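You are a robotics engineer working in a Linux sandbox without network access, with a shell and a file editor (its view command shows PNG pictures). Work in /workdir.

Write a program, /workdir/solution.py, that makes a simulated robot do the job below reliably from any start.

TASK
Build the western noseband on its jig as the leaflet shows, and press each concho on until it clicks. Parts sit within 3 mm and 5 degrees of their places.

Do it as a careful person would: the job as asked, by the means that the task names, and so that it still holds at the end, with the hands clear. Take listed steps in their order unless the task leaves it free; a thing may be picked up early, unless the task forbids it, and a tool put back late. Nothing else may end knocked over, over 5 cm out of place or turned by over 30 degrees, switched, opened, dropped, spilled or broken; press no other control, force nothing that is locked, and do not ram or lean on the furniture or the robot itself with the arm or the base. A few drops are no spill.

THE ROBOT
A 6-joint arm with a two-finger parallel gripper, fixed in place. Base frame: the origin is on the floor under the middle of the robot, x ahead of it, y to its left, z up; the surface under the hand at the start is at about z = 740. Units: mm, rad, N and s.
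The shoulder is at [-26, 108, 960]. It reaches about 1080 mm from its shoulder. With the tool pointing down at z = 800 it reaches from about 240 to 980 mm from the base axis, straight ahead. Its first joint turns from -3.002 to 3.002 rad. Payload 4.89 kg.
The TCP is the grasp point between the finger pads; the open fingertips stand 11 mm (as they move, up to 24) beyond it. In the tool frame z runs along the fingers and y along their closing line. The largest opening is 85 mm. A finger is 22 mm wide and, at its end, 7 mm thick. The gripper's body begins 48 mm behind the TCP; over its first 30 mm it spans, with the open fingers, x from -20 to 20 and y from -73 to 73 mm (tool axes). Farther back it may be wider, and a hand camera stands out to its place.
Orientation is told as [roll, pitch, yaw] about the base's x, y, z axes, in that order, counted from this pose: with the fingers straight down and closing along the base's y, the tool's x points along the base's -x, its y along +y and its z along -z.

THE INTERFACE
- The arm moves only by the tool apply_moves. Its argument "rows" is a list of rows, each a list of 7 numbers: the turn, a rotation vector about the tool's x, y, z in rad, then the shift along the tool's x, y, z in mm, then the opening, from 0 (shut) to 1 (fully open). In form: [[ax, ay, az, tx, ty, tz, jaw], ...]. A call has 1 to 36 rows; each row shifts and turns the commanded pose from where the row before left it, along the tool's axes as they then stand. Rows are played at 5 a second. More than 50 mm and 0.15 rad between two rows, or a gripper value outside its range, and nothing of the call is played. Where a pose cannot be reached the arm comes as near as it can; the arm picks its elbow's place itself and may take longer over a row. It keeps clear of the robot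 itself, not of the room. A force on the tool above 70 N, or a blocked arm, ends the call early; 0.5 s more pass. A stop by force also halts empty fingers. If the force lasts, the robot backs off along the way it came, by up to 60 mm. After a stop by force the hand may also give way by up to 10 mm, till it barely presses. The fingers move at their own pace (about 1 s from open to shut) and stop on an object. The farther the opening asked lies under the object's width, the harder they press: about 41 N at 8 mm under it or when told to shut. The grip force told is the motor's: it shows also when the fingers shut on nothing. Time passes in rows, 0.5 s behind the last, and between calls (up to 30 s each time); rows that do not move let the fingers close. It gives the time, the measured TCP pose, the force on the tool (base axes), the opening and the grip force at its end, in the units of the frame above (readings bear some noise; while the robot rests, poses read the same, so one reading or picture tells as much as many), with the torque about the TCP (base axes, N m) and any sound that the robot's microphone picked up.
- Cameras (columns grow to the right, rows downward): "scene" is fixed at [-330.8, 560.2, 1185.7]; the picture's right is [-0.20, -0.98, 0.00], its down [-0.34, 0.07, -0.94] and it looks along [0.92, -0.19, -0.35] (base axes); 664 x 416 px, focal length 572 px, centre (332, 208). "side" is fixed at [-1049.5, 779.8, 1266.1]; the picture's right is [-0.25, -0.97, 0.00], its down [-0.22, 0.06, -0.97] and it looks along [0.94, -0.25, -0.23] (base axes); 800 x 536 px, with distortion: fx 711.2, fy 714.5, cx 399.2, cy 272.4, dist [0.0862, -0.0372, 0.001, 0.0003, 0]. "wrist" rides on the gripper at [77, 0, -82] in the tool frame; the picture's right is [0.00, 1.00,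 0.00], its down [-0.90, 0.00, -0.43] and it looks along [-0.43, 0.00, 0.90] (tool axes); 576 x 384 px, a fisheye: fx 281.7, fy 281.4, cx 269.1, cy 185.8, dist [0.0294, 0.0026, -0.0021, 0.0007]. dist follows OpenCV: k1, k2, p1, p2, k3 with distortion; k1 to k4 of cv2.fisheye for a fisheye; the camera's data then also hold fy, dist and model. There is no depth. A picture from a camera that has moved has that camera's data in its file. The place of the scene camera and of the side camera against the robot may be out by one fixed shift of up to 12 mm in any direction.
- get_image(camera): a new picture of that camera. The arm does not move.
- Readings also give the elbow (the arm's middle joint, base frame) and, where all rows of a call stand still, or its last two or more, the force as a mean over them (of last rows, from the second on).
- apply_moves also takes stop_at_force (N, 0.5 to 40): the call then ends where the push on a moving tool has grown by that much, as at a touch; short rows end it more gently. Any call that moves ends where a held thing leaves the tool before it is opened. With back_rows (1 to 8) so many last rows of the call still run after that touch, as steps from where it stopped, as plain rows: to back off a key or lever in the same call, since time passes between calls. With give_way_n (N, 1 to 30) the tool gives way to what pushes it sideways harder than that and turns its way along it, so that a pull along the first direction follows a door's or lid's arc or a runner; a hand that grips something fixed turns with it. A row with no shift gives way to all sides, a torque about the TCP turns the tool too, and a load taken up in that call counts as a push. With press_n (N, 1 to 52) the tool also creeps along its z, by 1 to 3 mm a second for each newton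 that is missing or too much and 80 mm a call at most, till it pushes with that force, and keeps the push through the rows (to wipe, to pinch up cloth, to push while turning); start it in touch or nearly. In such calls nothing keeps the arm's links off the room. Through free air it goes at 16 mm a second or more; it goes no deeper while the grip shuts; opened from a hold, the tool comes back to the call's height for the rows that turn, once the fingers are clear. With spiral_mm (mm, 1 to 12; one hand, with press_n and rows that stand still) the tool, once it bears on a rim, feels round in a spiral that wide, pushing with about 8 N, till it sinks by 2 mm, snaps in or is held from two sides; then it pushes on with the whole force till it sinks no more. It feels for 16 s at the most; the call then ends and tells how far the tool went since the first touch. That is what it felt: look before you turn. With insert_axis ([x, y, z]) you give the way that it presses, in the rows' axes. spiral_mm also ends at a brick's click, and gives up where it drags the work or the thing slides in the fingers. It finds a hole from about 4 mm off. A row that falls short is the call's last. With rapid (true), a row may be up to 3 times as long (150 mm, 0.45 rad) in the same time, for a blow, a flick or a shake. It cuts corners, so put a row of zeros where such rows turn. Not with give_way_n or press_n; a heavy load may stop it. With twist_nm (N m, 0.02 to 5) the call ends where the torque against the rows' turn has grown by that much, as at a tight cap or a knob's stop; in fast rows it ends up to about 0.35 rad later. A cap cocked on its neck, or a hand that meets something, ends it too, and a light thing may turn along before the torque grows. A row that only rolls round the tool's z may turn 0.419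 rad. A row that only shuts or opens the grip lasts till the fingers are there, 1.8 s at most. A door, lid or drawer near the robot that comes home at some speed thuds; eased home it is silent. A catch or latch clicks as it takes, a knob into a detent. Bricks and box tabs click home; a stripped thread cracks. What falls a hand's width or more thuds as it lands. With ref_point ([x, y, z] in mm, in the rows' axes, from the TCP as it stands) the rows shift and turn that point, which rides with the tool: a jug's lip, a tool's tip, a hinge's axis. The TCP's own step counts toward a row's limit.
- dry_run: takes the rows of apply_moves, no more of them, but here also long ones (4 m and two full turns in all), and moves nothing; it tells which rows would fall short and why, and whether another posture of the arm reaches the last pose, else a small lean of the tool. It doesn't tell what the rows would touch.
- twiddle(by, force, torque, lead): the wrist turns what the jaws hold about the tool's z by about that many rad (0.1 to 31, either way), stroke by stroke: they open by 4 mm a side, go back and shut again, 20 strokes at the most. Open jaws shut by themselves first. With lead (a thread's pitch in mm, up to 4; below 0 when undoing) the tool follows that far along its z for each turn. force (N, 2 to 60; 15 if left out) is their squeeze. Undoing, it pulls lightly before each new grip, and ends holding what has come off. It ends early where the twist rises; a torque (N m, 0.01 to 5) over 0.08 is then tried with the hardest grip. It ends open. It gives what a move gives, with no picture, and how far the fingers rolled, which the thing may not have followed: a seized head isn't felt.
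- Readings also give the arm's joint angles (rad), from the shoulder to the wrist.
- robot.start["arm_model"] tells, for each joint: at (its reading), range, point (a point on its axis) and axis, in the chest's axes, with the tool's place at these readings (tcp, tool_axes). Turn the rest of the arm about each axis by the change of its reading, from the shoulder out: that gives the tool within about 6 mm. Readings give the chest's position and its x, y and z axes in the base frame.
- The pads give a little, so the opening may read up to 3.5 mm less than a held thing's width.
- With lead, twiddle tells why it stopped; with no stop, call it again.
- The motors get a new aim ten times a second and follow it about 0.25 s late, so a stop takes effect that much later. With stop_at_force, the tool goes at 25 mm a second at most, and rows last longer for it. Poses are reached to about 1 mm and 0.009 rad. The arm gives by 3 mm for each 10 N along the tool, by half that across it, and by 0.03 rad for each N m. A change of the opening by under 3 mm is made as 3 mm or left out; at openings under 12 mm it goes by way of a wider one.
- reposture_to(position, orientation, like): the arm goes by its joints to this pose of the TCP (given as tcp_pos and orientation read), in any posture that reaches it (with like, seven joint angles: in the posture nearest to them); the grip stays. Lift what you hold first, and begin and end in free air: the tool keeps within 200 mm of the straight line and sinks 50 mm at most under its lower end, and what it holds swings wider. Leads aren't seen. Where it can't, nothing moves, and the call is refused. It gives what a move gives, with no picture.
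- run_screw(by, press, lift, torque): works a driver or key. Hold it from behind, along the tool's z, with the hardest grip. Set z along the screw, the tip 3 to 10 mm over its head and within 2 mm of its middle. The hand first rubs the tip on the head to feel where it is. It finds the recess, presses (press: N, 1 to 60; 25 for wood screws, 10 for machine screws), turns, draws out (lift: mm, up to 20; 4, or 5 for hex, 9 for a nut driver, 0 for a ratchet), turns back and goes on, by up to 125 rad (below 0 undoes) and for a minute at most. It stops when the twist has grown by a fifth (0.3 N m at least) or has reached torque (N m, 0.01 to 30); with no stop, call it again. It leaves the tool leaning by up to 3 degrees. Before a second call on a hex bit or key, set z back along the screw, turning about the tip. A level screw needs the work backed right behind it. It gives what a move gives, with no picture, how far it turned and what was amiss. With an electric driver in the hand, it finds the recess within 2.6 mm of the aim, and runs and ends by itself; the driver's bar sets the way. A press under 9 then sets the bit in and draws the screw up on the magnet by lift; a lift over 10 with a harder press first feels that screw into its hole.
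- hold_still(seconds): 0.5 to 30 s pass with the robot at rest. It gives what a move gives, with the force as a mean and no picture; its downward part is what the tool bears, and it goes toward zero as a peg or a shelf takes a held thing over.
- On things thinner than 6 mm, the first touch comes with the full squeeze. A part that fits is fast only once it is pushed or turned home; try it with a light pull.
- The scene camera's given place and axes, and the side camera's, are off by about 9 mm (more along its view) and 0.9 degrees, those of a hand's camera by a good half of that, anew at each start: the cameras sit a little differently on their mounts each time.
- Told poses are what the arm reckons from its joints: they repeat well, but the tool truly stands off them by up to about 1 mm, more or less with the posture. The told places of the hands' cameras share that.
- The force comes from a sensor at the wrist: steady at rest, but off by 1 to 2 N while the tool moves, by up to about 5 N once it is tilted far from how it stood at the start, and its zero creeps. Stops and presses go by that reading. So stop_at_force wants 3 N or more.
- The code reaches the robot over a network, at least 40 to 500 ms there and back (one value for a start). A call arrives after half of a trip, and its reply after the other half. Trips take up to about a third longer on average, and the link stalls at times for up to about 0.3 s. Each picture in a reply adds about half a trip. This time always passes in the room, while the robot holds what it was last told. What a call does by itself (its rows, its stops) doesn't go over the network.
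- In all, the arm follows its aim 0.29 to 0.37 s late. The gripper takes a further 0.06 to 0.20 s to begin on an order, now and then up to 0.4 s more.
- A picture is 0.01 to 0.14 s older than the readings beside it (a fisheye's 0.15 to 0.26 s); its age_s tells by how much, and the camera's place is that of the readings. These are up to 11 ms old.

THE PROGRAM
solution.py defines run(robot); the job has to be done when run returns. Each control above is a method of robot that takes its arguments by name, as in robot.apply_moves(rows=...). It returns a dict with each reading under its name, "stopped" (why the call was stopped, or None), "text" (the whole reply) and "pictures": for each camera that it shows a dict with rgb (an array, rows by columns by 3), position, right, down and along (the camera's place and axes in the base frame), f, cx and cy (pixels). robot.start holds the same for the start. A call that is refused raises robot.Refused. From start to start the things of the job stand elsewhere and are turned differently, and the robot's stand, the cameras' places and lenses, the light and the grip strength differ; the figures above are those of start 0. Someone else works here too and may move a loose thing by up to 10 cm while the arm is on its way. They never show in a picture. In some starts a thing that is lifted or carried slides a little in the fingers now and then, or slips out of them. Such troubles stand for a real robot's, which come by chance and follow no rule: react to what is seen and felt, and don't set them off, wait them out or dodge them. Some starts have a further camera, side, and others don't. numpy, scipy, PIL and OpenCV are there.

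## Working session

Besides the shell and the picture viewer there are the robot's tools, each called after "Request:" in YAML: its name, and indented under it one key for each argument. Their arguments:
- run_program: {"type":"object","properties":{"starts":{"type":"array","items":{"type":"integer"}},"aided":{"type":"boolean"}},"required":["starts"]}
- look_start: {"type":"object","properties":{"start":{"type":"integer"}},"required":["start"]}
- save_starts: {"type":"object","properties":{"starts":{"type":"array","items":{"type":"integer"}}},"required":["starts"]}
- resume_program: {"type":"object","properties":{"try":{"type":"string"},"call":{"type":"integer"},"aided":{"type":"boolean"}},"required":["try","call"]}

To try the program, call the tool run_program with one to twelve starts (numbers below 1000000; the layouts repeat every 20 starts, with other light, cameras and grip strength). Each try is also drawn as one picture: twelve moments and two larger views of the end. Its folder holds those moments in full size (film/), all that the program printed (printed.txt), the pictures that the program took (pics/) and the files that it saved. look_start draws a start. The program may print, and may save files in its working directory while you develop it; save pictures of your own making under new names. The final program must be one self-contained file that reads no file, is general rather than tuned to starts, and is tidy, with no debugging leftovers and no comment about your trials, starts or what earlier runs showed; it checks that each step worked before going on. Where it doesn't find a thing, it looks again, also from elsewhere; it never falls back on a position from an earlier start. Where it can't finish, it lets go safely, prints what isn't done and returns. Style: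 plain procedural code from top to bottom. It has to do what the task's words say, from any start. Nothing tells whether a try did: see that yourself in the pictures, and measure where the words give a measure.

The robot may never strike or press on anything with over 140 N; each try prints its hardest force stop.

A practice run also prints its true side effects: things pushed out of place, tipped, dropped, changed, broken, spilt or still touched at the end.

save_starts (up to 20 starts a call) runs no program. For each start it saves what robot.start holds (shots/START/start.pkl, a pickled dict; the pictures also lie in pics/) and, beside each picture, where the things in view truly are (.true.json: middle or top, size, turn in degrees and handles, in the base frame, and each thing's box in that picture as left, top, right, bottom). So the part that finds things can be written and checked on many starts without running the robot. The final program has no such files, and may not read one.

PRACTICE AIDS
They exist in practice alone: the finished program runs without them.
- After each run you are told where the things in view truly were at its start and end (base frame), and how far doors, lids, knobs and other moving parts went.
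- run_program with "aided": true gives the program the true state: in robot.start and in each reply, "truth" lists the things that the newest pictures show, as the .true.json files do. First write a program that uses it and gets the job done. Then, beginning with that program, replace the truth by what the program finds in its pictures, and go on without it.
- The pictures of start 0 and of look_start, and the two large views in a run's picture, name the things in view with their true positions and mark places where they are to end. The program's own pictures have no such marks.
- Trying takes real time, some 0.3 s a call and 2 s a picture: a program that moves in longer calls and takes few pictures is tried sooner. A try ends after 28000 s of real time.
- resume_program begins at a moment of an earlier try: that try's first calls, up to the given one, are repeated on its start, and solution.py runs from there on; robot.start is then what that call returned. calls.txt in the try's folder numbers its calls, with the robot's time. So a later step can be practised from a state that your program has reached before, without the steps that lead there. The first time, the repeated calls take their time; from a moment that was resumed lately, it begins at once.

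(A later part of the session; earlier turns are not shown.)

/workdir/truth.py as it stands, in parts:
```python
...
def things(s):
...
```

View /workdir/v/a.png

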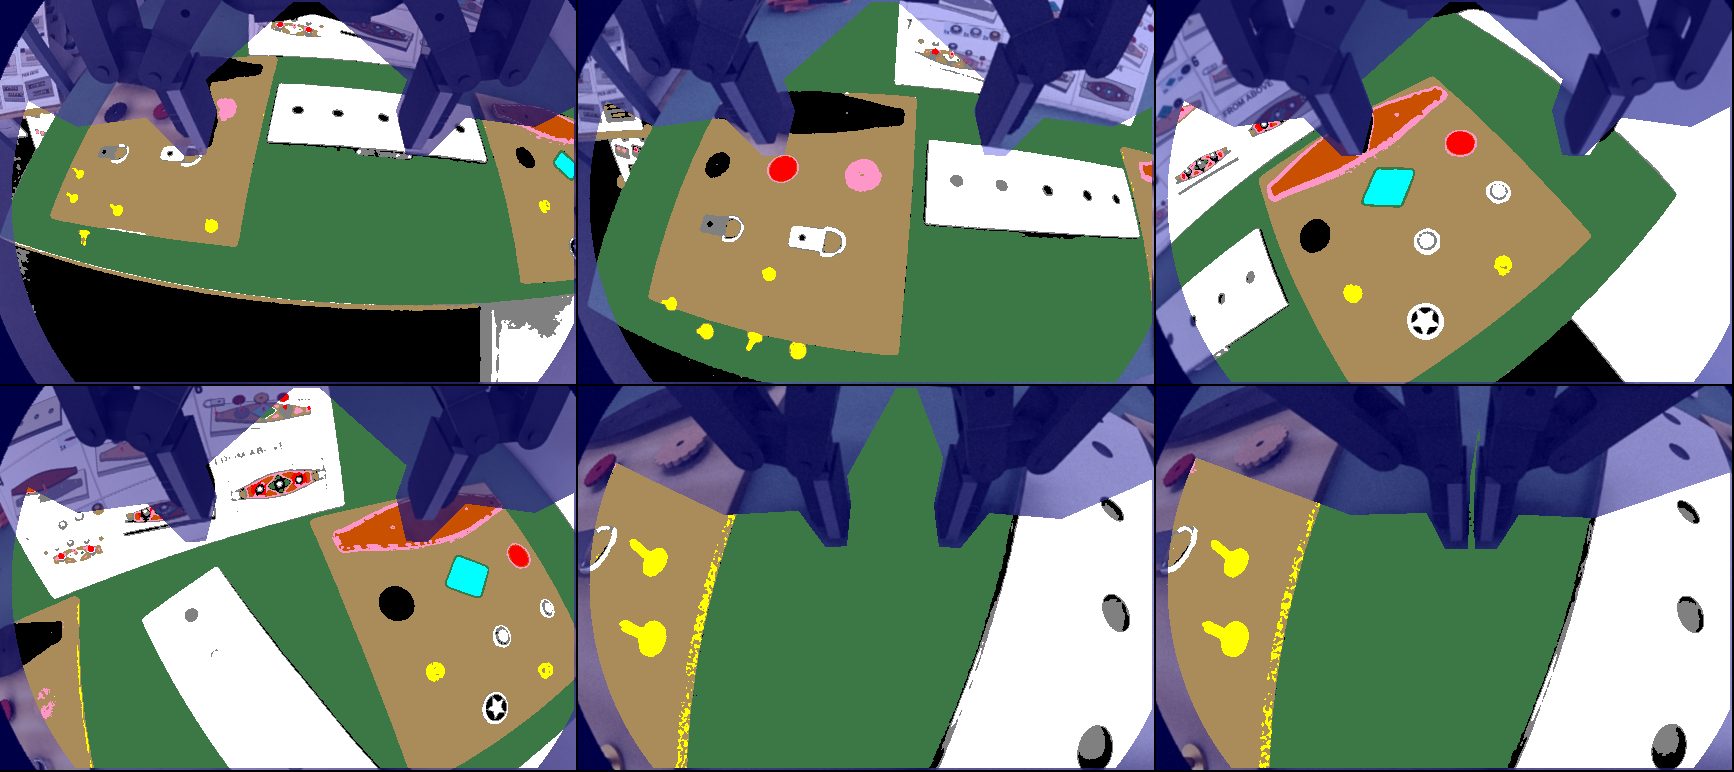

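```bash
cd /workdir; cat /tmp/bash_jobs.1000/35e1d2ca8c32/stdout; cat /tmp/bash_jobs.1000/35e1d2ca8c32/stderr; cat /tmp/bash_jobs.1000/35e1d2ca8c32/rc; kill -- -$(cat /tmp/bash_jobs.1000/35e1d2ca8c32/pid); ls; ls src runs
```

```text
cal0.pkl
cal1.py
cam.py
dev.py
lib0.py
lib1.py
mont.py
off.py
pics
runs
shots
solution.py
src
start0
stats.py
t1.py
t2.py
t3.py
truth.py
v
runs:
002_start0
003_start0
004_start0
005_start1
005_start10
005_start11
005_start12
005_start2
005_start3
005_start4
005_start5
005_start6
005_start7
005_start8
005_start9

src:
a_head.py
b_shapes.py
d_vision.py
```

```bash
cd /workdir; cat src/a_head.py src/b_shapes.py src/d_vision.py
```

```text
"""Builds the western noseband on its jig, guided by the hand camera and by touch.

Lengths are in mm and angles in rad. A pose is a pair (position, rotation matrix) in the base frame.
A part's own frame has its origin under its hole, x along the noseband and z up.
"""
from types import SimpleNamespace

import cv2
import numpy as np
from scipy.interpolate import CubicSpline
from scipy.ndimage import map_coordinates
from scipy.spatial.transform import Rotation

UP = np.array([0.0, 0.0, 1.0])
BENCH_Z = 740.0
BOARD, STAND, JIG_HEIGHT = 9.0, 17.5, 20.0
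POCKETS = (-112.0, -60.0, 0.0, 60.0, 112.0)
POST_HEIGHT, POCKET_DEPTH = 20.0, 2.0
FULL_OPEN = 85.0


class Trouble(Exception):
    """A step could not be completed."""


def turn_z(angle):
    return Rotation.from_euler("z", angle).as_matrix()


def wrap(angle, period=2 * np.pi):
    return (angle + period / 2) % period - period / 2


def yaw_of(rot):
    return np.arctan2(rot[1, 0], rot[0, 0])


def flat(angle):
    return np.array([np.cos(angle), np.sin(angle), 0.0])


# ---------------------------------------------------------------- shapes of the parts

def circle(radius, x=0.0, lobes=0, depth=0.0):
    angle = np.linspace(0, 2 * np.pi, 360, endpoint=False)
    radii = radius - depth * (1 - np.abs(np.cos(lobes * (angle - np.pi / 2) / 2)))
    return np.stack([x + radii * np.cos(angle), radii * np.sin(angle)], 1)


def box(x0, x1, half_width):
    return np.array([[x0, -half_width], [x1, -half_width], [x1, half_width], [x0, half_width]], float)


def star(rays, tip, valley):
    angle = np.pi / 2 + np.arange(2 * rays) * np.pi / rays
    return np.tile([tip, valley], rays)[:, None] * np.stack([np.cos(angle), np.sin(angle)], 1)


def strap(inset):
    half_width = CubicSpline([0, 30, 60, 90, 110, 119], [37.1, 35.2, 29.7, 22.1, 16.8, 15.1], bc_type="clamped")
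    x = np.linspace(0, 119, 35)
    corner = np.linspace(np.pi / 2, 0, 8)
    quarter = np.vstack([np.stack([x, half_width(x) - inset * np.hypot(1, half_width(x, 1))], 1),
                         [124.5, 7.1] + (8 - inset) * np.stack([np.cos(corner), np.sin(corner)], 1)])
    half = np.vstack([quarter[::-1], quarter[1:] * [-1, 1]])
    return np.vstack([half, -half])


def rim(outline, z, face=1, wall=1, step=1.5):
    """Points along a closed outline: place, tangent and the normals of the two faces that meet there."""
    closed = np.vstack([outline, outline[:1]])
    length = np.r_[0, np.cumsum(np.linalg.norm(np.diff(closed, axis=0), axis=1))]
    marks = np.linspace(0, length[-1], max(16, int(length[-1] / step)), endpoint=False) + step / 2
    at = lambda s: np.stack([np.interp(s % length[-1], length, closed[:, k]) for k in (0, 1)] + [z + 0 * s], 1)
    tangent = at(marks + 0.3) - at(marks - 0.3)
    tangent /= np.linalg.norm(tangent, axis=1, keepdims=True)
    return np.stack([at(marks), tangent, 0 * tangent + face * UP, wall * np.cross(tangent, UP)], 1)


def slab(outline, height, step=1.5):
    return [rim(outline, height, step=step), rim(outline, 0, face=-1, step=step)]


def marks(z, *outlines, step=1.0):
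    return [rim(outline, z, wall=0, step=step) for outline in outlines]


def part(colour, outline, height, edges, width, period, across=np.pi / 2, grip_x=0.0):
    """period: turn after which it looks the same; across, width, grip_x: the line along which it is gripped."""
    return SimpleNamespace(colour=colour, outline=outline, height=height, edges=np.vstack(edges), width=width,
                           period=period, across=across, grip_x=grip_x)


def strap_part(colour, inset, stitches=()):
    holes = [circle(3, x) for x in POCKETS]
    edges = slab(strap(inset), 3, 3) + marks(3, *holes) + marks(3, *map(strap, stitches), step=4)
    return part(colour, strap(inset), 3, edges, 74.2 - 2 * inset, np.pi)


def rosette(colour, radius):
    outline = circle(radius, lobes=18, depth=radius / 10.5)
    edges = [rim(outline, 3, step=0.8), rim(outline, 0, face=-1)] + marks(3, circle(3))
    return part(colour, outline, 3, edges, 2 * radius, np.pi / 9, across=None)


def concho(colour, radius, face, pattern, period):
    edges = [rim(circle(radius), 5.5), rim(circle(radius), 0, face=-1)] + marks(8, circle(face), pattern, step=0.8)
    return part(colour, circle(radius), 8, edges, 2 * radius, period, across=None)


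RHOMBUS = np.array([[34.9, 0], [0, 28.7], [-34.9, 0], [0, -28.7]])
DEE_BLOCK = box(-13.5, 22.5, 11.5)
DEE_RING = np.vstack([[[21, -14.3]], circle(14.3, 28)[np.r_[270:360:10, 0:91:10]], [[21, 14.3]]])
DEE_GAP = np.vstack([[[23, -11.3]], circle(11.3, 28)[np.r_[270:360:10, 0:91:10]], [[23, 11.3]]])
JIG_TOP = box(-145, 145, 52)
PARTS = {
    "jig": part("white", JIG_TOP, 0, marks(0, JIG_TOP, step=4), 104, np.pi),
    "post": part("brass", circle(8), 2, slab(circle(8), 2, 0.8), 5, 0, across=None),
    "black strap": strap_part("black", 0),
    "tan strap": strap_part("tan", 1.5, stitches=(4.4, 5.8)),
    "diamond": part("teal", RHOMBUS, 3, slab(RHOMBUS, 3) + marks(3, circle(3)), 44.3, np.pi,
                    across=np.arctan2(34.9, 28.7)),
    "black rosette": rosette("black", 21),
    "red rosette": rosette("red", 17),
    "natural rosette": rosette("natural", 20),
    "dee clip": part("metal", np.vstack([DEE_BLOCK[:2], DEE_RING, DEE_GAP[::-1], DEE_BLOCK[2:]]), 6,
                     slab(DEE_BLOCK, 6, 1) + marks(6, circle(3), step=0.6) + marks(3, DEE_RING[1:-1], DEE_GAP[1:-1]),
                     23, 2 * np.pi, grip_x=2.0),
    "star concho": concho("metal", 15.7, 13.1, star(5, 12.9, 5.4), 2 * np.pi / 5),
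    "silver concho": concho("metal", 12.2, 9.7, star(12, 9.5, 6.7), np.pi / 6),
    "brass concho": concho("brass", 9.3, 6.9, circle(4.7), 0),
}
POCKET_EDGES = np.vstack(marks(0, *[circle(8.3, x) for x in POCKETS], step=2))


# ---------------------------------------------------------------- the hand camera

# Log ratios of red and of blue to green, after white balance.
SWATCHES = [("bench", -0.22, -0.09), ("bench", -0.32, -0.10), ("wood", 0.13, -0.25), ("wood", 0.19, -0.38),
            ("natural", 0.24, -0.28), ("natural", 0.32, -0.38), ("tan", 0.65, -0.56), ("tan", 0.50, -0.40),
            ("red", 1.10, -0.10), ("red", 0.55, -0.03), ("teal", -0.90, 0.03), ("grey", -0.01, 0.03),
            ("grey", 0.08, 0.0), ("brass", 0.19, -0.66), ("brass", 0.30, -1.10), ("brass", 0.02, -0.45)]

eye = SimpleNamespace(error=np.zeros(6), mount=None, cast=None)


def finger_reach(opening):
    """How far the fingertips stand beyond the TCP."""
    return np.sqrt(57.15 ** 2 - (opening / 2 - 6) ** 2) - 33.15


def read_picture(data, opening):
    axes = Rotation.from_matrix(np.stack([data["right"], data["down"], data["along"]], 1)).as_matrix()
    rgb = data["rgb"].astype(np.float32)
    soft = cv2.GaussianBlur(rgb, (0, 0), 0.8)
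    red, green, blue = cv2.split(soft)
    contrast = cv2.merge([soft.mean(2), 1.5 * (red - green), blue - green])
    pic = SimpleNamespace(told=(np.array(data["position"], float), axes), opening=opening, rgb=soft,
                          contrast=contrast / (0.5 + cv2.GaussianBlur(soft.mean(2), (0, 0), 6)[..., None] / 200),
                          focal=np.array([data["f"], data.get("fy", data["f"])]),
                          centre=np.array([data["cx"], data["cy"]]), dist=np.array(data["dist"], float))
    return pic


def camera_pose(pic, error=None):
    error = eye.error if error is None else error
    position, axes = pic.told
    return position + axes @ error[:3], axes @ Rotation.from_rotvec(error[3:]).as_matrix()


def tool_pose(pic):
    rot = pic.told[1] @ eye.mount[1].T
    return pic.told[0] - rot @ eye.mount[0], rot


def project(pic, points, error=None):
    position, axes = camera_pose(pic, error)
    local = (points - position) @ axes
    radius = np.hypot(local[..., 0], local[..., 1]) + 1e-9
    angle = np.arctan2(radius, local[..., 2])
    bent = angle * np.polyval([*pic.dist[::-1], 1], np.minimum(angle, 1.4) ** 2)
    return pic.centre + pic.focal * local[..., :2] * (bent / radius)[..., None]


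def clear_view(pic, cover=()):
    """Mask of the pixels that the hand, and any other sets of points in cover, leave free."""
    mask = np.zeros(pic.rgb.shape[:2], np.uint8)
    cv2.circle(mask, tuple(pic.centre.astype(int).tolist()), int(1.05 * pic.focal[0]), 1, -1)
    position, rot = tool_pose(pic)
    tip, pad = finger_reach(pic.opening), pic.opening / 2
    finger = [(12.5, pad - 0.7, pad + 9, tip + 0.7), (12.5, pad - 0.7, pad + 18, tip - 38)]
    knuckle = [(20, pad + 1, pad + 40, tip - 33), (20, 2, 75, -56), (38, 0, 75, -66)]
    hand = [position + np.array([[sx * x, sy * y, z] for x, *ys, z in solid for y in ys for sx in (1, -1)]) @ rot.T
            for solid in (finger, knuckle) for sy in (1, -1)]
    for points in hand + list(cover):
        points = np.vstack([points, (points[:, None] + points[None]).reshape(-1, 3) / 2])
        cv2.fillConvexPoly(mask, cv2.convexHull(project(pic, points).round().astype(np.int32)), 0)
    mask[:2] = mask[-2:] = mask[:, :2] = mask[:, -2:] = 0
    return mask


def chroma(rgb):
    logs = np.log(rgb + 3)
    return logs[..., [0, 2]] - logs[..., 1:2], logs.mean(-1)


def balance_white(pics):
    """The bench's green tells the colour cast of the light."""
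    ratios = np.vstack([chroma(pic.rgb)[0][(clear_view(pic) > 0) & (pic.rgb[..., 1] > 50)] for pic in pics])
    green = ratios[(ratios[:, 0] < -0.09) & (ratios[:, 1] < -0.04)]
    if len(green) < 2000:
        raise Trouble("the bench is not in view")
    eye.cast = np.median(green, 0) - SWATCHES[0][1:]


def colour_masks(pic):
    ratios, level = chroma(pic.rgb)
    distance = np.stack([((ratios - eye.cast - swatch[1:]) ** 2).sum(-1) for swatch in SWATCHES])
    nearest = distance.argmin(0)
    masks = {name: np.isin(nearest, [k for k, swatch in enumerate(SWATCHES) if swatch[0] == name])
             for name in {swatch[0] for swatch in SWATCHES}}
    free = clear_view(pic) > 0
    whites = np.r_[level[masks["bench"] & free] + 0.75, level[masks["wood"] & free] + 0.4, 5.0]
    level = level - np.median(whites)
    masks["white"] = masks["grey"] & (level > -0.55)
    masks["black"] = masks["grey"] & (level < -0.95)
    masks["metal"] = masks["grey"]
    masks["ground"] = masks["bench"] | masks["wood"]
    return masks


def plan_view(pics, colours, centre, reach, z, pitch):
    """Maps of colours on a level plane as seen from above, and of where that plane was seen at all."""
    steps = np.arange(-reach, reach + pitch / 2, pitch)
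    grid = np.stack(np.broadcast_arrays(centre[0] + steps, centre[1] + steps[:, None], z), -1)
    total = np.zeros(grid.shape[:2] + (len(colours) + 1,))
    for pic in pics:
        if not hasattr(pic, "masks"):
            pic.masks = colour_masks(pic)
        pixels = project(pic, grid).astype(np.float32)
        warp = lambda image: cv2.remap(image.astype(np.float32), pixels, None, cv2.INTER_LINEAR)
        sight = camera_pose(pic)[0] - grid
        steepness = sight[..., 2] / np.linalg.norm(sight, axis=-1)
        weight = (warp(clear_view(pic)) > 0.99) * (steepness > 0.5) * steepness ** 30
        total += weight[..., None] * np.stack([warp(pic.masks[c]) for c in colours] + [1 + 0 * weight], -1)
    seen = total[..., -1] > 0
    maps = (total[..., :-1] / np.where(seen, total[..., -1], 1)[..., None]).astype(np.float32)
    return grid, [maps[..., k] for k in range(len(colours))], seen.astype(np.float32)


def spot(name, pics, centre, reach, z, ground="ground"):
    """Rough poses of a kind of part whose top lies at height z, as (score, pose), the best first."""
    shape = PARTS[name]
    size = np.linalg.norm(shape.outline, axis=1).max()
    pitch = 3.0 if size > 100 else 1.0
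    grid, (own, around), seen = plan_view(pics, (shape.colour, ground), centre, reach + size + 8, z, pitch)
    half = int((size + 14) / pitch)
    yaws = [0.0] if shape.across is None and name != "jig" else np.arange(0, shape.period, np.radians(4 if size > 100 else 10))
    scores = []
    for yaw in yaws:
        body = np.zeros((2 * half + 1,) * 2, np.uint8)
        corners = half + shape.outline @ turn_z(yaw)[:2, :2].T / pitch
        cv2.fillPoly(body, [(16 * corners).astype(np.int32)], 1, shift=4)
        gap = cv2.distanceTransform(1 - body, cv2.DIST_L2, 5)
        share = []
        for image, kernel in ((own, body), (around, (gap > 2) & (gap < 5))):
            kernel = kernel.astype(np.float32) / kernel.sum()
            sums = [cv2.filter2D(layer, -1, kernel, borderType=cv2.BORDER_CONSTANT) for layer in (image, seen)]
            share.append(sums[0] / np.maximum(sums[1], 0.8))
        scores.append(share[0] * share[1])
    best, which = np.max(scores, 0), np.argmax(scores, 0)
    found = []
    while best.max() > 0.2 and len(found) < 12:
        index = np.unravel_index(best.argmax(), best.shape)
        found.append((best[index], (grid[index] - shape.height * UP, turn_z(yaws[which[index]]))))
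        best[np.linalg.norm(grid - grid[index], axis=-1) < size + 6] = 0
    return found


def edges_in(pic, edges, pose, error=None):
    """Where a model's edges fall in a picture: pixels, normals there, and which edges face the camera."""
    position, rot = pose
    viewpoint = (camera_pose(pic, error)[0] - position) @ rot
    if callable(edges):
        edges = edges(viewpoint)
    sight = viewpoint - edges[:, 0]
    sight /= np.linalg.norm(sight, axis=1, keepdims=True)
    facing = np.maximum((sight * edges[:, 2]).sum(1), (sight * edges[:, 3]).sum(1)) > 0.15
    pixels, ahead = project(pic, position + np.stack([edges[:, 0], edges[:, 0] + 0.1 * edges[:, 1]]) @ rot.T, error)
    along = (ahead - pixels) / (np.linalg.norm(ahead - pixels, axis=1, keepdims=True) + 1e-9)
    return pixels, along[:, ::-1] * [1, -1], facing


def edge_candidates(pic, pixels, normals, span):
    """The strongest colour edges across each model point: their offsets in pixels and strengths from 0 to 1."""
    offsets = np.arange(-span, span + 0.1, 0.5)
    at = (pixels[:, None] + normals[:, None] * offsets[:, None]).astype(np.float32)
    profile = cv2.remap(pic.contrast, at, None, cv2.INTER_CUBIC, borderMode=cv2.BORDER_REPLICATE)
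    slope = np.linalg.norm(profile[:, 2:] - profile[:, :-2], axis=-1)
    left, middle, right = slope[:, :-2], slope[:, 1:-1], slope[:, 2:]
    peaks = np.where((middle > left) & (middle >= right), middle, 0)
    places = offsets[2:-2] + 0.25 * (right - left) / np.maximum(2 * middle - left - right, 1e-6)
    order = np.argsort(-peaks, 1)[:, :5]
    peaks = np.take_along_axis(peaks, order, 1)
    return np.take_along_axis(places, order, 1), peaks ** 2 / (peaks ** 2 + 5.0 ** 2)


def match_edges(pics, masks, outline_at, spread):
    """Finds the parameters, within about their spread of zero, that lay a model's edges on those in the pictures.

    outline_at(pic, parameters) gives what edges_in gives. Returns the parameters and, for each
    picture, the share of the model's edges that were found.
    """
    free = np.diag(spread)[:, np.asarray(spread) > 0]
    state = np.zeros(free.shape[1])
    for wide in (True, False, False):
        slopes, places, strengths, owner = [], [], [], []
        for k, (pic, mask) in enumerate(zip(pics, masks)):
            pixels, normals, shown = outline_at(pic, free @ state)
            shown &= map_coordinates(mask, pixels.T[::-1], order=0) > 0
            if not shown.any():
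                continue
            moved = [outline_at(pic, free @ (state + step))[0] - pixels for step in 0.01 * np.eye(len(state))]
            slopes.append(np.einsum("kij,ij->ik", moved, normals)[shown] / 0.01)
            span = np.clip(2.2 * np.linalg.norm(slopes[-1], axis=1).max(), 5, 40) if wide else 4
            place, strength = edge_candidates(pic, pixels[shown], normals[shown], span)
            places.append(place), strengths.append(strength), owner.append(np.full(len(place), k))
        if not slopes:
            return free @ state, np.zeros(len(pics))
        slopes, places, strengths, owner = map(np.concatenate, (slopes, places, strengths, owner))

        def agree(trials, blur):
            misses = places - (trials @ slopes.T)[..., None]
            weights = strengths * np.exp(-0.5 * (misses / blur) ** 2)
            pick = weights.argmax(-1)[..., None]
            return np.take_along_axis(weights, pick, -1)[..., 0], np.take_along_axis(misses, pick, -1)[..., 0]

        trials, blurs = np.zeros((1, len(state))), [1.0, 0.8, 0.7]
        if wide:
            coarse = max(1.5, 0.4 * np.linalg.norm(slopes, axis=1).mean())
            trials = np.vstack([trials, 0.8 * np.random.default_rng(0).normal(size=(300, len(state)))])
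            trials = trials[np.r_[0, np.argsort(-agree(trials, coarse)[0].sum(1))[:15]]]
            blurs = np.geomspace(coarse, 0.8, 10)
        for blur in blurs:
            weights, misses = agree(trials, blur)
            normal = np.einsum("ti,ij,ik->tjk", weights, slopes, slopes, optimize=True) + 4 * np.eye(len(state))
            pull = (weights * misses) @ slopes - 4 * (state + trials)
            trials = trials + np.linalg.solve(normal, pull[..., None])[..., 0]
        weights = agree(trials, 0.8)[0]
        best = (weights.sum(1) - 2 * ((state + trials) ** 2).sum(1)).argmax()
        state = state + trials[best]
    return free @ state, np.array([weights[best][owner == k].sum() / max(30, (owner == k).sum()) for k in range(len(pics))])


def shifted(pose, change, axes=np.eye(3)):
    return pose[0] + axes @ change[:3], Rotation.from_rotvec(axes @ change[3:6]).as_matrix() @ pose[1]


def fit_pose(pics, edges, pose, spread, axes=np.eye(3), cover=()):
    """Refines a pose; spread tells how far it may be off along and about the given axes."""
    outline_at = lambda pic, change: edges_in(pic, edges, shifted(pose, change, axes))
    change, support = match_edges(pics, [clear_view(pic, cover) for pic in pics], outline_at, spread)
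    return shifted(pose, change, axes), support


def post_edges(viewpoint):
    """The flange's rims and the shank's silhouette, as seen from a point in the post's frame."""
    sight = (viewpoint - 10 * UP) / np.linalg.norm(viewpoint - 10 * UP)
    side = np.cross(UP, sight) / (np.hypot(*sight[:2]) + 1e-9)
    heights = np.r_[np.arange(3, 17, 0.7), 17.5, 18.3, 19.1]
    radii = np.interp(heights, [17, 20], [2.5, 1.1])
    facing = sight * (np.hypot(*sight[:2]) > 0.25)
    shank = [[way * radius * side + z * UP, UP, facing, facing] for z, radius in zip(heights, radii) for way in (1, -1)]
    tip = [[(19.7 - 0.2 * abs(s)) * UP + s * side + np.cross(sight, side) * 0.7 * abs(sight[2]), side, facing, facing]
           for s in np.linspace(-0.6, 0.6, 6)]
    return np.vstack([PARTS["post"].edges, shank, tip])
```

```bash
cd /workdir; cat lib1.py off.py t3.py t4.py truth.py mont.py; tail -40 solution.py
```

```text
import numpy as np, cv2, pickle
from scipy.spatial.transform import Rotation as Rot
R0=np.diag([-1.,1.,-1.])
class S: pass
def rot_of(o): return Rot.from_euler('xyz',o).as_matrix()@R0
def down(yaw,tilt=0.): return Rot.from_euler('z',yaw).as_matrix()@Rot.from_euler('y',-tilt).as_matrix()@R0
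def wrap(a,period=2*np.pi): return (a+period/2)%period-period/2
def heading(p): return np.arctan2(p[1]-S.axis[1],p[0]-S.axis[0])
def init(robot):
    S.robot=robot; r=S.r=robot.start; S.p=np.array(r['tcp_pos'],float); S.R=rot_of(r['orientation']); S.jaw=85.; S.log=[]
    S.axis=np.array(r['arm_model']['point'][0][:2]); S.yaw=r['orientation'][2]; S.tilt=0.
def brief(r): return f"t {r['t']} {r['tcp_pos']} {r['orientation']} F {r['force']} T {r['wrist_torque']} w {r['gripper_width']} {r['grasp_force']}"
def extra(r): return [l for l in r['text'].split('\n') if l.split(':')[0] not in ('t','tcp_pos','orientation','force','wrist_torque','gripper_width','grasp_force','joint angles','elbow','chest position','chest axes',"joints allow a turn about the tool's z of",'mean force')]
def resync():
    S.p=np.array(S.r['tcp_pos'],float); S.R=rot_of(S.r['orientation'])
def go(p,yaw=None,tilt=None,jaw=None,step=45.,rest=0,**kw):
    p=np.array(p,float); tilt=S.tilt if tilt is None else tilt; jaw=S.jaw if jaw is None else jaw
    mid=heading(p)-0.2
    yaw=S.yaw if yaw is None else mid+wrap(yaw-mid)
    n=int(max(1,np.ceil(np.linalg.norm(p-S.p)/step),np.ceil(np.hypot(yaw-S.yaw,tilt-S.tilt)/0.13)))
    rows=[]; R=S.R
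    for k in range(1,n+1):
        Rn=down(S.yaw+(yaw-S.yaw)*k/n,S.tilt+(tilt-S.tilt)*k/n)
        rows.append([*map(float,Rot.from_matrix(R.T@Rn).as_rotvec()),*map(float,R.T@(p-S.p)/n),jaw/85]); R=Rn
    rows+=[[0,0,0,0,0,0,jaw/85]]*rest
    p0=S.p
    for i in range(0,len(rows),36):
        r=S.r=S.robot.apply_moves(rows=rows[i:i+36],**kw)
        if r['stopped']: break
    S.p,S.R,S.yaw,S.tilt,S.jaw=p,R,yaw,tilt,jaw
    if extra(r): print('   !',extra(r))
    if r['stopped'] and 'stop_at_force' in kw:
        d=(p-p0)/np.linalg.norm(p-p0); S.p=p0+d*(d@(r['tcp_pos']-p0))
    elif np.linalg.norm(p-r['tcp_pos'])>3 or 'press_n' in kw: print('resync',p,brief(r)); resync()
    return r
def snap(name,cam='wrist'):
    r=S.robot.get_image(camera=cam); c=r['pictures'][cam]
    S.log.append((name,dict(c),{k:v for k,v in S.r.items() if k!='pictures'}))
    return c
def save(): pickle.dump(S.log,open('log.pkl','wb'))
import pickle,sys,time
from mont import mont
src=''.join(open(f'/workdir/src/{f}').read() for f in ('a_head.py','b_shapes.py','d_vision.py'))
exec(src)
np.set_printoptions(linewidth=200,suppress=True,precision=2)
_a=np.radians(25.5)
eye.mount=(np.array([77,0,-82.]),np.array([[0,-np.cos(_a),-np.sin(_a)],[1,0,0],[0,-np.sin(_a),np.cos(_a)]]))
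def loadlog(run):
    out=[]
    for n,c,r in pickle.load(open(f'/workdir/runs/{run}/log.pkl','rb')):
        p=read_picture(c,r['gripper_width']); p.name=n; p.raw=c['rgb']; p.r=r; out.append(p)
    return out
def overlay(pic,edges,pose,half=None,zoom=3,mask=True):
    px,n,sh=edges_in(pic,edges,pose); m=clear_view(pic)
    sh&=map_coordinates(m,px.T[::-1],order=0)>0
    im=cv2.resize(pic.raw,None,fx=zoom,fy=zoom,interpolation=cv2.INTER_CUBIC)
    for p in px[sh]: 
        x,y=((p+.5)*zoom-.5).round().astype(int); im[y:y+1+(zoom>2),x:x+1+(zoom>2)]=(0,255,0)
    if half:
        c=((project(pic,pose[0])+.5)*zoom).astype(int); h=int(half*zoom); im=cv2.copyMakeBorder(im,h,h,h,h,0)[max(c[1],0):c[1]+2*h,max(c[0],0):c[0]+2*h]
    return im[::-1,::-1].copy()
COL=dict(bench=(60,120,70),wood=(170,140,90),natural=(255,150,200),tan=(200,80,0),red=(255,0,0),teal=(0,255,255),grey=(128,128,128),brass=(255,255,0),white=(255,255,255),black=(0,0,0))
def labels(pic):
    m=colour_masks(pic); im=np.zeros_like(pic.raw)
    for k,c in COL.items(): im[m[k]]=c
    v=clear_view(pic)==0; im[v]=(pic.raw[v]*.7+[0,0,70]).astype(np.uint8)
    return im[::-1,::-1]
from off import *
from truth import things
NM={'jig':'noseband jig','post':'rivet post','black strap':'black backing strap','tan strap':'tan stitched strap','diamond':'turquoise diamond'}
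N={'post':5,'black rosette':2,'red rosette':2,'dee clip':2,'silver concho':2,'brass concho':2}
res={}
for s in range(1,13):
    P=loadlog(f'005_start{s}'); balance_white(P); T=things(s); t0=time.time()
    for k,sh in PARTS.items():
        z=760 if k=='jig' else 748 if k=='post' else 757.5+sh.height
        f=spot(k,P,(560,420),480,z)
        tr=[t for t in T if t['name']==NM.get(k,k)]
        n=N.get(k,1)
        if tr:
            ok=[min(np.linalg.norm(p[0][:2]-t['centre'][:2]) for t in tr)<25 for sc,p in f]
        else: ok=[i<n for i in range(len(f))]
        good=[sc for (sc,p),o in zip(f,ok) if o]; bad=[sc for (sc,p),o in zip(f,ok) if not o]
        res.setdefault(k,[]).append(f"{len(good)}:{min(good,default=0):.2f}/{max(bad,default=0):.2f}")
    print(s,round(time.time()-t0,1),end=' ')
print()
for k,v in res.items(): print(k.ljust(16),' '.join(v))
import json,pickle,glob,numpy as np
def things(s):
    out={}
    for c in ['scene','wrist','side']:
        try: d=json.load(open(f'/workdir/shots/{s}/pics/000_{c}.true.json'))
        except: continue
        for t in d['things']:
            out[(t['name'],tuple(t['centre']))]=t
    return list(out.values())
import cv2,numpy as np
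def mont(ims,cols,path,rgb=True):
    H=max(i.shape[0] for i in ims);W=max(i.shape[1] for i in ims)
    ims=[i if i.ndim==3 else cv2.cvtColor(i,cv2.COLOR_GRAY2RGB) for i in ims]
    ims=[cv2.copyMakeBorder(np.clip(i,0,255).astype(np.uint8),0,H-i.shape[0]+2,0,W-i.shape[1]+2,cv2.BORDER_CONSTANT) for i in ims]
    while len(ims)%cols: ims.append(np.zeros_like(ims[0]))
    m=np.vstack([np.hstack(ims[i:i+cols]) for i in range(0,len(ims),cols)])
    cv2.imwrite(path,m[:,:,::-1] if rgb else m)
def wrap(a,period=2*np.pi): return (a+period/2)%period-period/2
def heading(p): return np.arctan2(p[1]-S.axis[1],p[0]-S.axis[0])
def init(robot):
    S.robot=robot; r=S.r=robot.start; S.p=np.array(r['tcp_pos'],float); S.R=rot_of(r['orientation']); S.jaw=85.; S.log=[]
    S.axis=np.array(r['arm_model']['point'][0][:2]); S.yaw=r['orientation'][2]; S.tilt=0.
def brief(r): return f"t {r['t']} {r['tcp_pos']} {r['orientation']} F {r['force']} T {r['wrist_torque']} w {r['gripper_width']} {r['grasp_force']}"
def extra(r): return [l for l in r['text'].split('\n') if l.split(':')[0] not in ('t','tcp_pos','orientation','force','wrist_torque','gripper_width','grasp_force','joint angles','elbow','chest position','chest axes',"joints allow a turn about the tool's z of",'mean force')]
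def resync():
    S.p=np.array(S.r['tcp_pos'],float); S.R=rot_of(S.r['orientation'])
def go(p,yaw=None,tilt=None,jaw=None,step=45.,rest=0,**kw):
    p=np.array(p,float); tilt=S.tilt if tilt is None else tilt; jaw=S.jaw if jaw is None else jaw
    mid=heading(p)-0.2
    yaw=S.yaw if yaw is None else mid+wrap(yaw-mid)
    n=int(max(1,np.ceil(np.linalg.norm(p-S.p)/step),np.ceil(np.hypot(yaw-S.yaw,tilt-S.tilt)/0.13)))
    rows=[]; R=S.R
    for k in range(1,n+1):
        Rn=down(S.yaw+(yaw-S.yaw)*k/n,S.tilt+(tilt-S.tilt)*k/n)
        rows.append([*map(float,Rot.from_matrix(R.T@Rn).as_rotvec()),*map(float,R.T@(p-S.p)/n),jaw/85]); R=Rn
    rows+=[[0,0,0,0,0,0,jaw/85]]*rest
    p0=S.p
    for i in range(0,len(rows),36):
        r=S.r=S.robot.apply_moves(rows=rows[i:i+36],**kw)
        if r['stopped']: break
    S.p,S.R,S.yaw,S.tilt,S.jaw=p,R,yaw,tilt,jaw
    if extra(r): print('   !',extra(r))
    if r['stopped'] and 'stop_at_force' in kw:
        d=(p-p0)/np.linalg.norm(p-p0); S.p=p0+d*(d@(r['tcp_pos']-p0))
    elif np.linalg.norm(p-r['tcp_pos'])>3 or 'press_n' in kw: print('resync',p,brief(r)); resync()
    return r
def snap(name,cam='wrist'):
    r=S.robot.get_image(camera=cam); c=r['pictures'][cam]
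    S.log.append((name,dict(c),{k:v for k,v in S.r.items() if k!='pictures'}))
    return c
def save(): pickle.dump(S.log,open('log.pkl','wb'))
def run(robot):
    init(robot)
    for rad,azs in ((560,(72,50,28,6)),(780,(8,26,44,62))):
        for az in np.radians(azs):
            go([S.axis[0]+rad*np.cos(az),rad*np.sin(az),940],az,rest=1); snap('sweep')
    save()cat: t4.py: No such file or directory
```

View /workdir/start0/pics/000_scene.png

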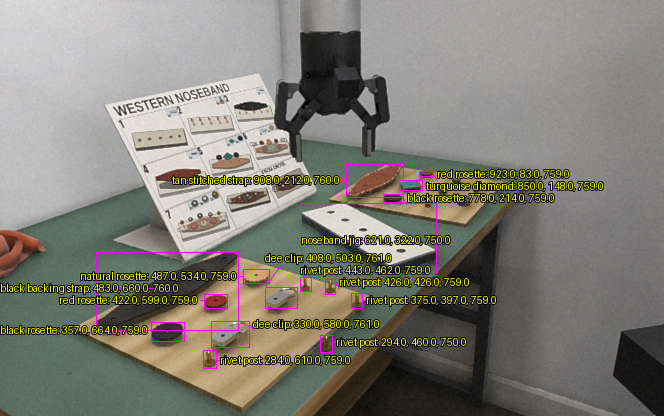

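```bash
cd /workdir; ls -la v | head -50; ps aux | grep python | head; python3 -c "
from truth import things
for t in things(0): print(t)
" | cut -c1-260 | head -40
```

```text
total 10980
drwxr-xr-x 2 agent agent    4096 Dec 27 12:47 .
drwxr-xr-x 8 agent agent    4096 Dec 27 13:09 ..
-rw-r--r-- 1 agent agent  720585 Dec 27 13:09 a.png
-rw-r--r-- 1 agent agent 1119860 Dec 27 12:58 b.png
-rw-r--r-- 1 agent agent 1419948 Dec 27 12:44 leaf0.png
-rw-r--r-- 1 agent agent 1578340 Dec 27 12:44 sc0.png
-rw-r--r-- 1 agent agent 1649797 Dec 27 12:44 sc1.png
-rw-r--r-- 1 agent agent 1478305 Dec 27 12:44 sc2.png
-rw-r--r-- 1 agent agent 1594736 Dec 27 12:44 sc3.png
-rw-r--r-- 1 agent agent 1662888 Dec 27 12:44 sc4.png
agent     1870  0.0  0.0   4320  2688 ?        S    13:20   0:00 grep python
{'name': 'noseband jig', 'centre': [621.0, 322.0, 750.0], 'size': [290.0, 104.0, 20.0], 'yaw': 21.0, 'tilt': 0, 'foot_top_z': [740.0, 760.0], 'box': [363, 289, 463, 328]}
{'name': 'rivet post', 'centre': [294.0, 460.0, 750.0], 'size': [16.0, 16.0, 20.0], 'yaw': -148.0, 'tilt': 0, 'foot_top_z': [740.0, 760.0], 'box': [385, 351, 393, 361]}
{'name': 'rivet post', 'centre': [443.0, 462.0, 759.0], 'size': [16.0, 16.0, 20.0], 'yaw': 118.0, 'tilt': 0, 'foot_top_z': [749.0, 769.0], 'box': [368, 325, 375, 334]}
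{'name': 'rivet post', 'centre': [284.0, 610.0, 759.0], 'size': [16.0, 16.0, 20.0], 'yaw': 47.0, 'tilt': 0, 'foot_top_z': [749.0, 769.0], 'box': [312, 355, 320, 366]}
{'name': 'rivet post', 'centre': [375.0, 397.0, 759.0], 'size': [16.0, 16.0, 20.0], 'yaw': 37.0, 'tilt': 0, 'foot_top_z': [749.0, 769.0], 'box': [404, 332, 411, 342]}
{'name': 'rivet post', 'centre': [426.0, 426.0, 759.0], 'size': [16.0, 16.0, 20.0], 'yaw': -33.0, 'tilt': 0, 'foot_top_z': [749.0, 769.0], 'box': [386, 326, 393, 335]}
{'name': 'black backing strap', 'centre': [483.0, 660.0, 760.0], 'size': [265.0, 74.0, 3.0], 'yaw': -45.0, 'tilt': 0, 'foot_top_z': [758.0, 761.0], 'box': [236, 314, 321, 350]}
{'name': 'tan stitched strap', 'centre': [908.0, 212.0, 760.0], 'size': [262.0, 71.0, 3.0], 'yaw': -42.0, 'tilt': 0, 'foot_top_z': [758.0, 761.0], 'box': [397, 265, 442, 285]}
{'name': 'turquoise diamond', 'centre': [850.0, 148.0, 759.0], 'size': [68.0, 56.0, 3.0], 'yaw': -42.0, 'tilt': 0, 'foot_top_z': [757.0, 760.0], 'box': [438, 276, 457, 281]}
{'name': 'black rosette', 'centre': [357.0, 664.0, 759.0], 'size': [42.0, 42.0, 3.0], 'yaw': -45.0, 'tilt': 0, 'foot_top_z': [757.0, 760.0], 'box': [275, 346, 296, 354]}
{'name': 'black rosette', 'centre': [778.0, 214.0, 759.0], 'size': [42.0, 42.0, 3.0], 'yaw': -42.0, 'tilt': 0, 'foot_top_z': [757.0, 760.0], 'box': [426, 284, 441, 289]}
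{'name': 'red rosette', 'centre': [422.0, 599.0, 759.0], 'size': [34.0, 34.0, 3.0], 'yaw': -45.0, 'tilt': 0, 'foot_top_z': [757.0, 760.0], 'box': [304, 335, 321, 341]}
{'name': 'red rosette', 'centre': [923.0, 83.0, 759.0], 'size': [34.0, 34.0, 3.0], 'yaw': -42.0, 'tilt': 0, 'foot_top_z': [757.0, 760.0], 'box': [455, 269, 467, 273]}
{'name': 'natural rosette', 'centre': [487.0, 534.0, 759.0], 'size': [40.0, 40.0, 3.0], 'yaw': -45.0, 'tilt': 0, 'foot_top_z': [757.0, 760.0], 'box': [328, 323, 345, 330]}
{'name': 'dee clip', 'centre': [330.0, 580.0, 761.0], 'size': [56.0, 31.0, 6.0], 'yaw': -45.0, 'tilt': 0, 'foot_top_z': [758.0, 764.0], 'box': [315, 345, 338, 356]}
{'name': 'dee clip', 'centre': [408.0, 503.0, 761.0], 'size': [56.0, 31.0, 6.0], 'yaw': -45.0, 'tilt': 0, 'foot_top_z': [758.0, 764.0], 'box': [346, 330, 367, 340]}
```

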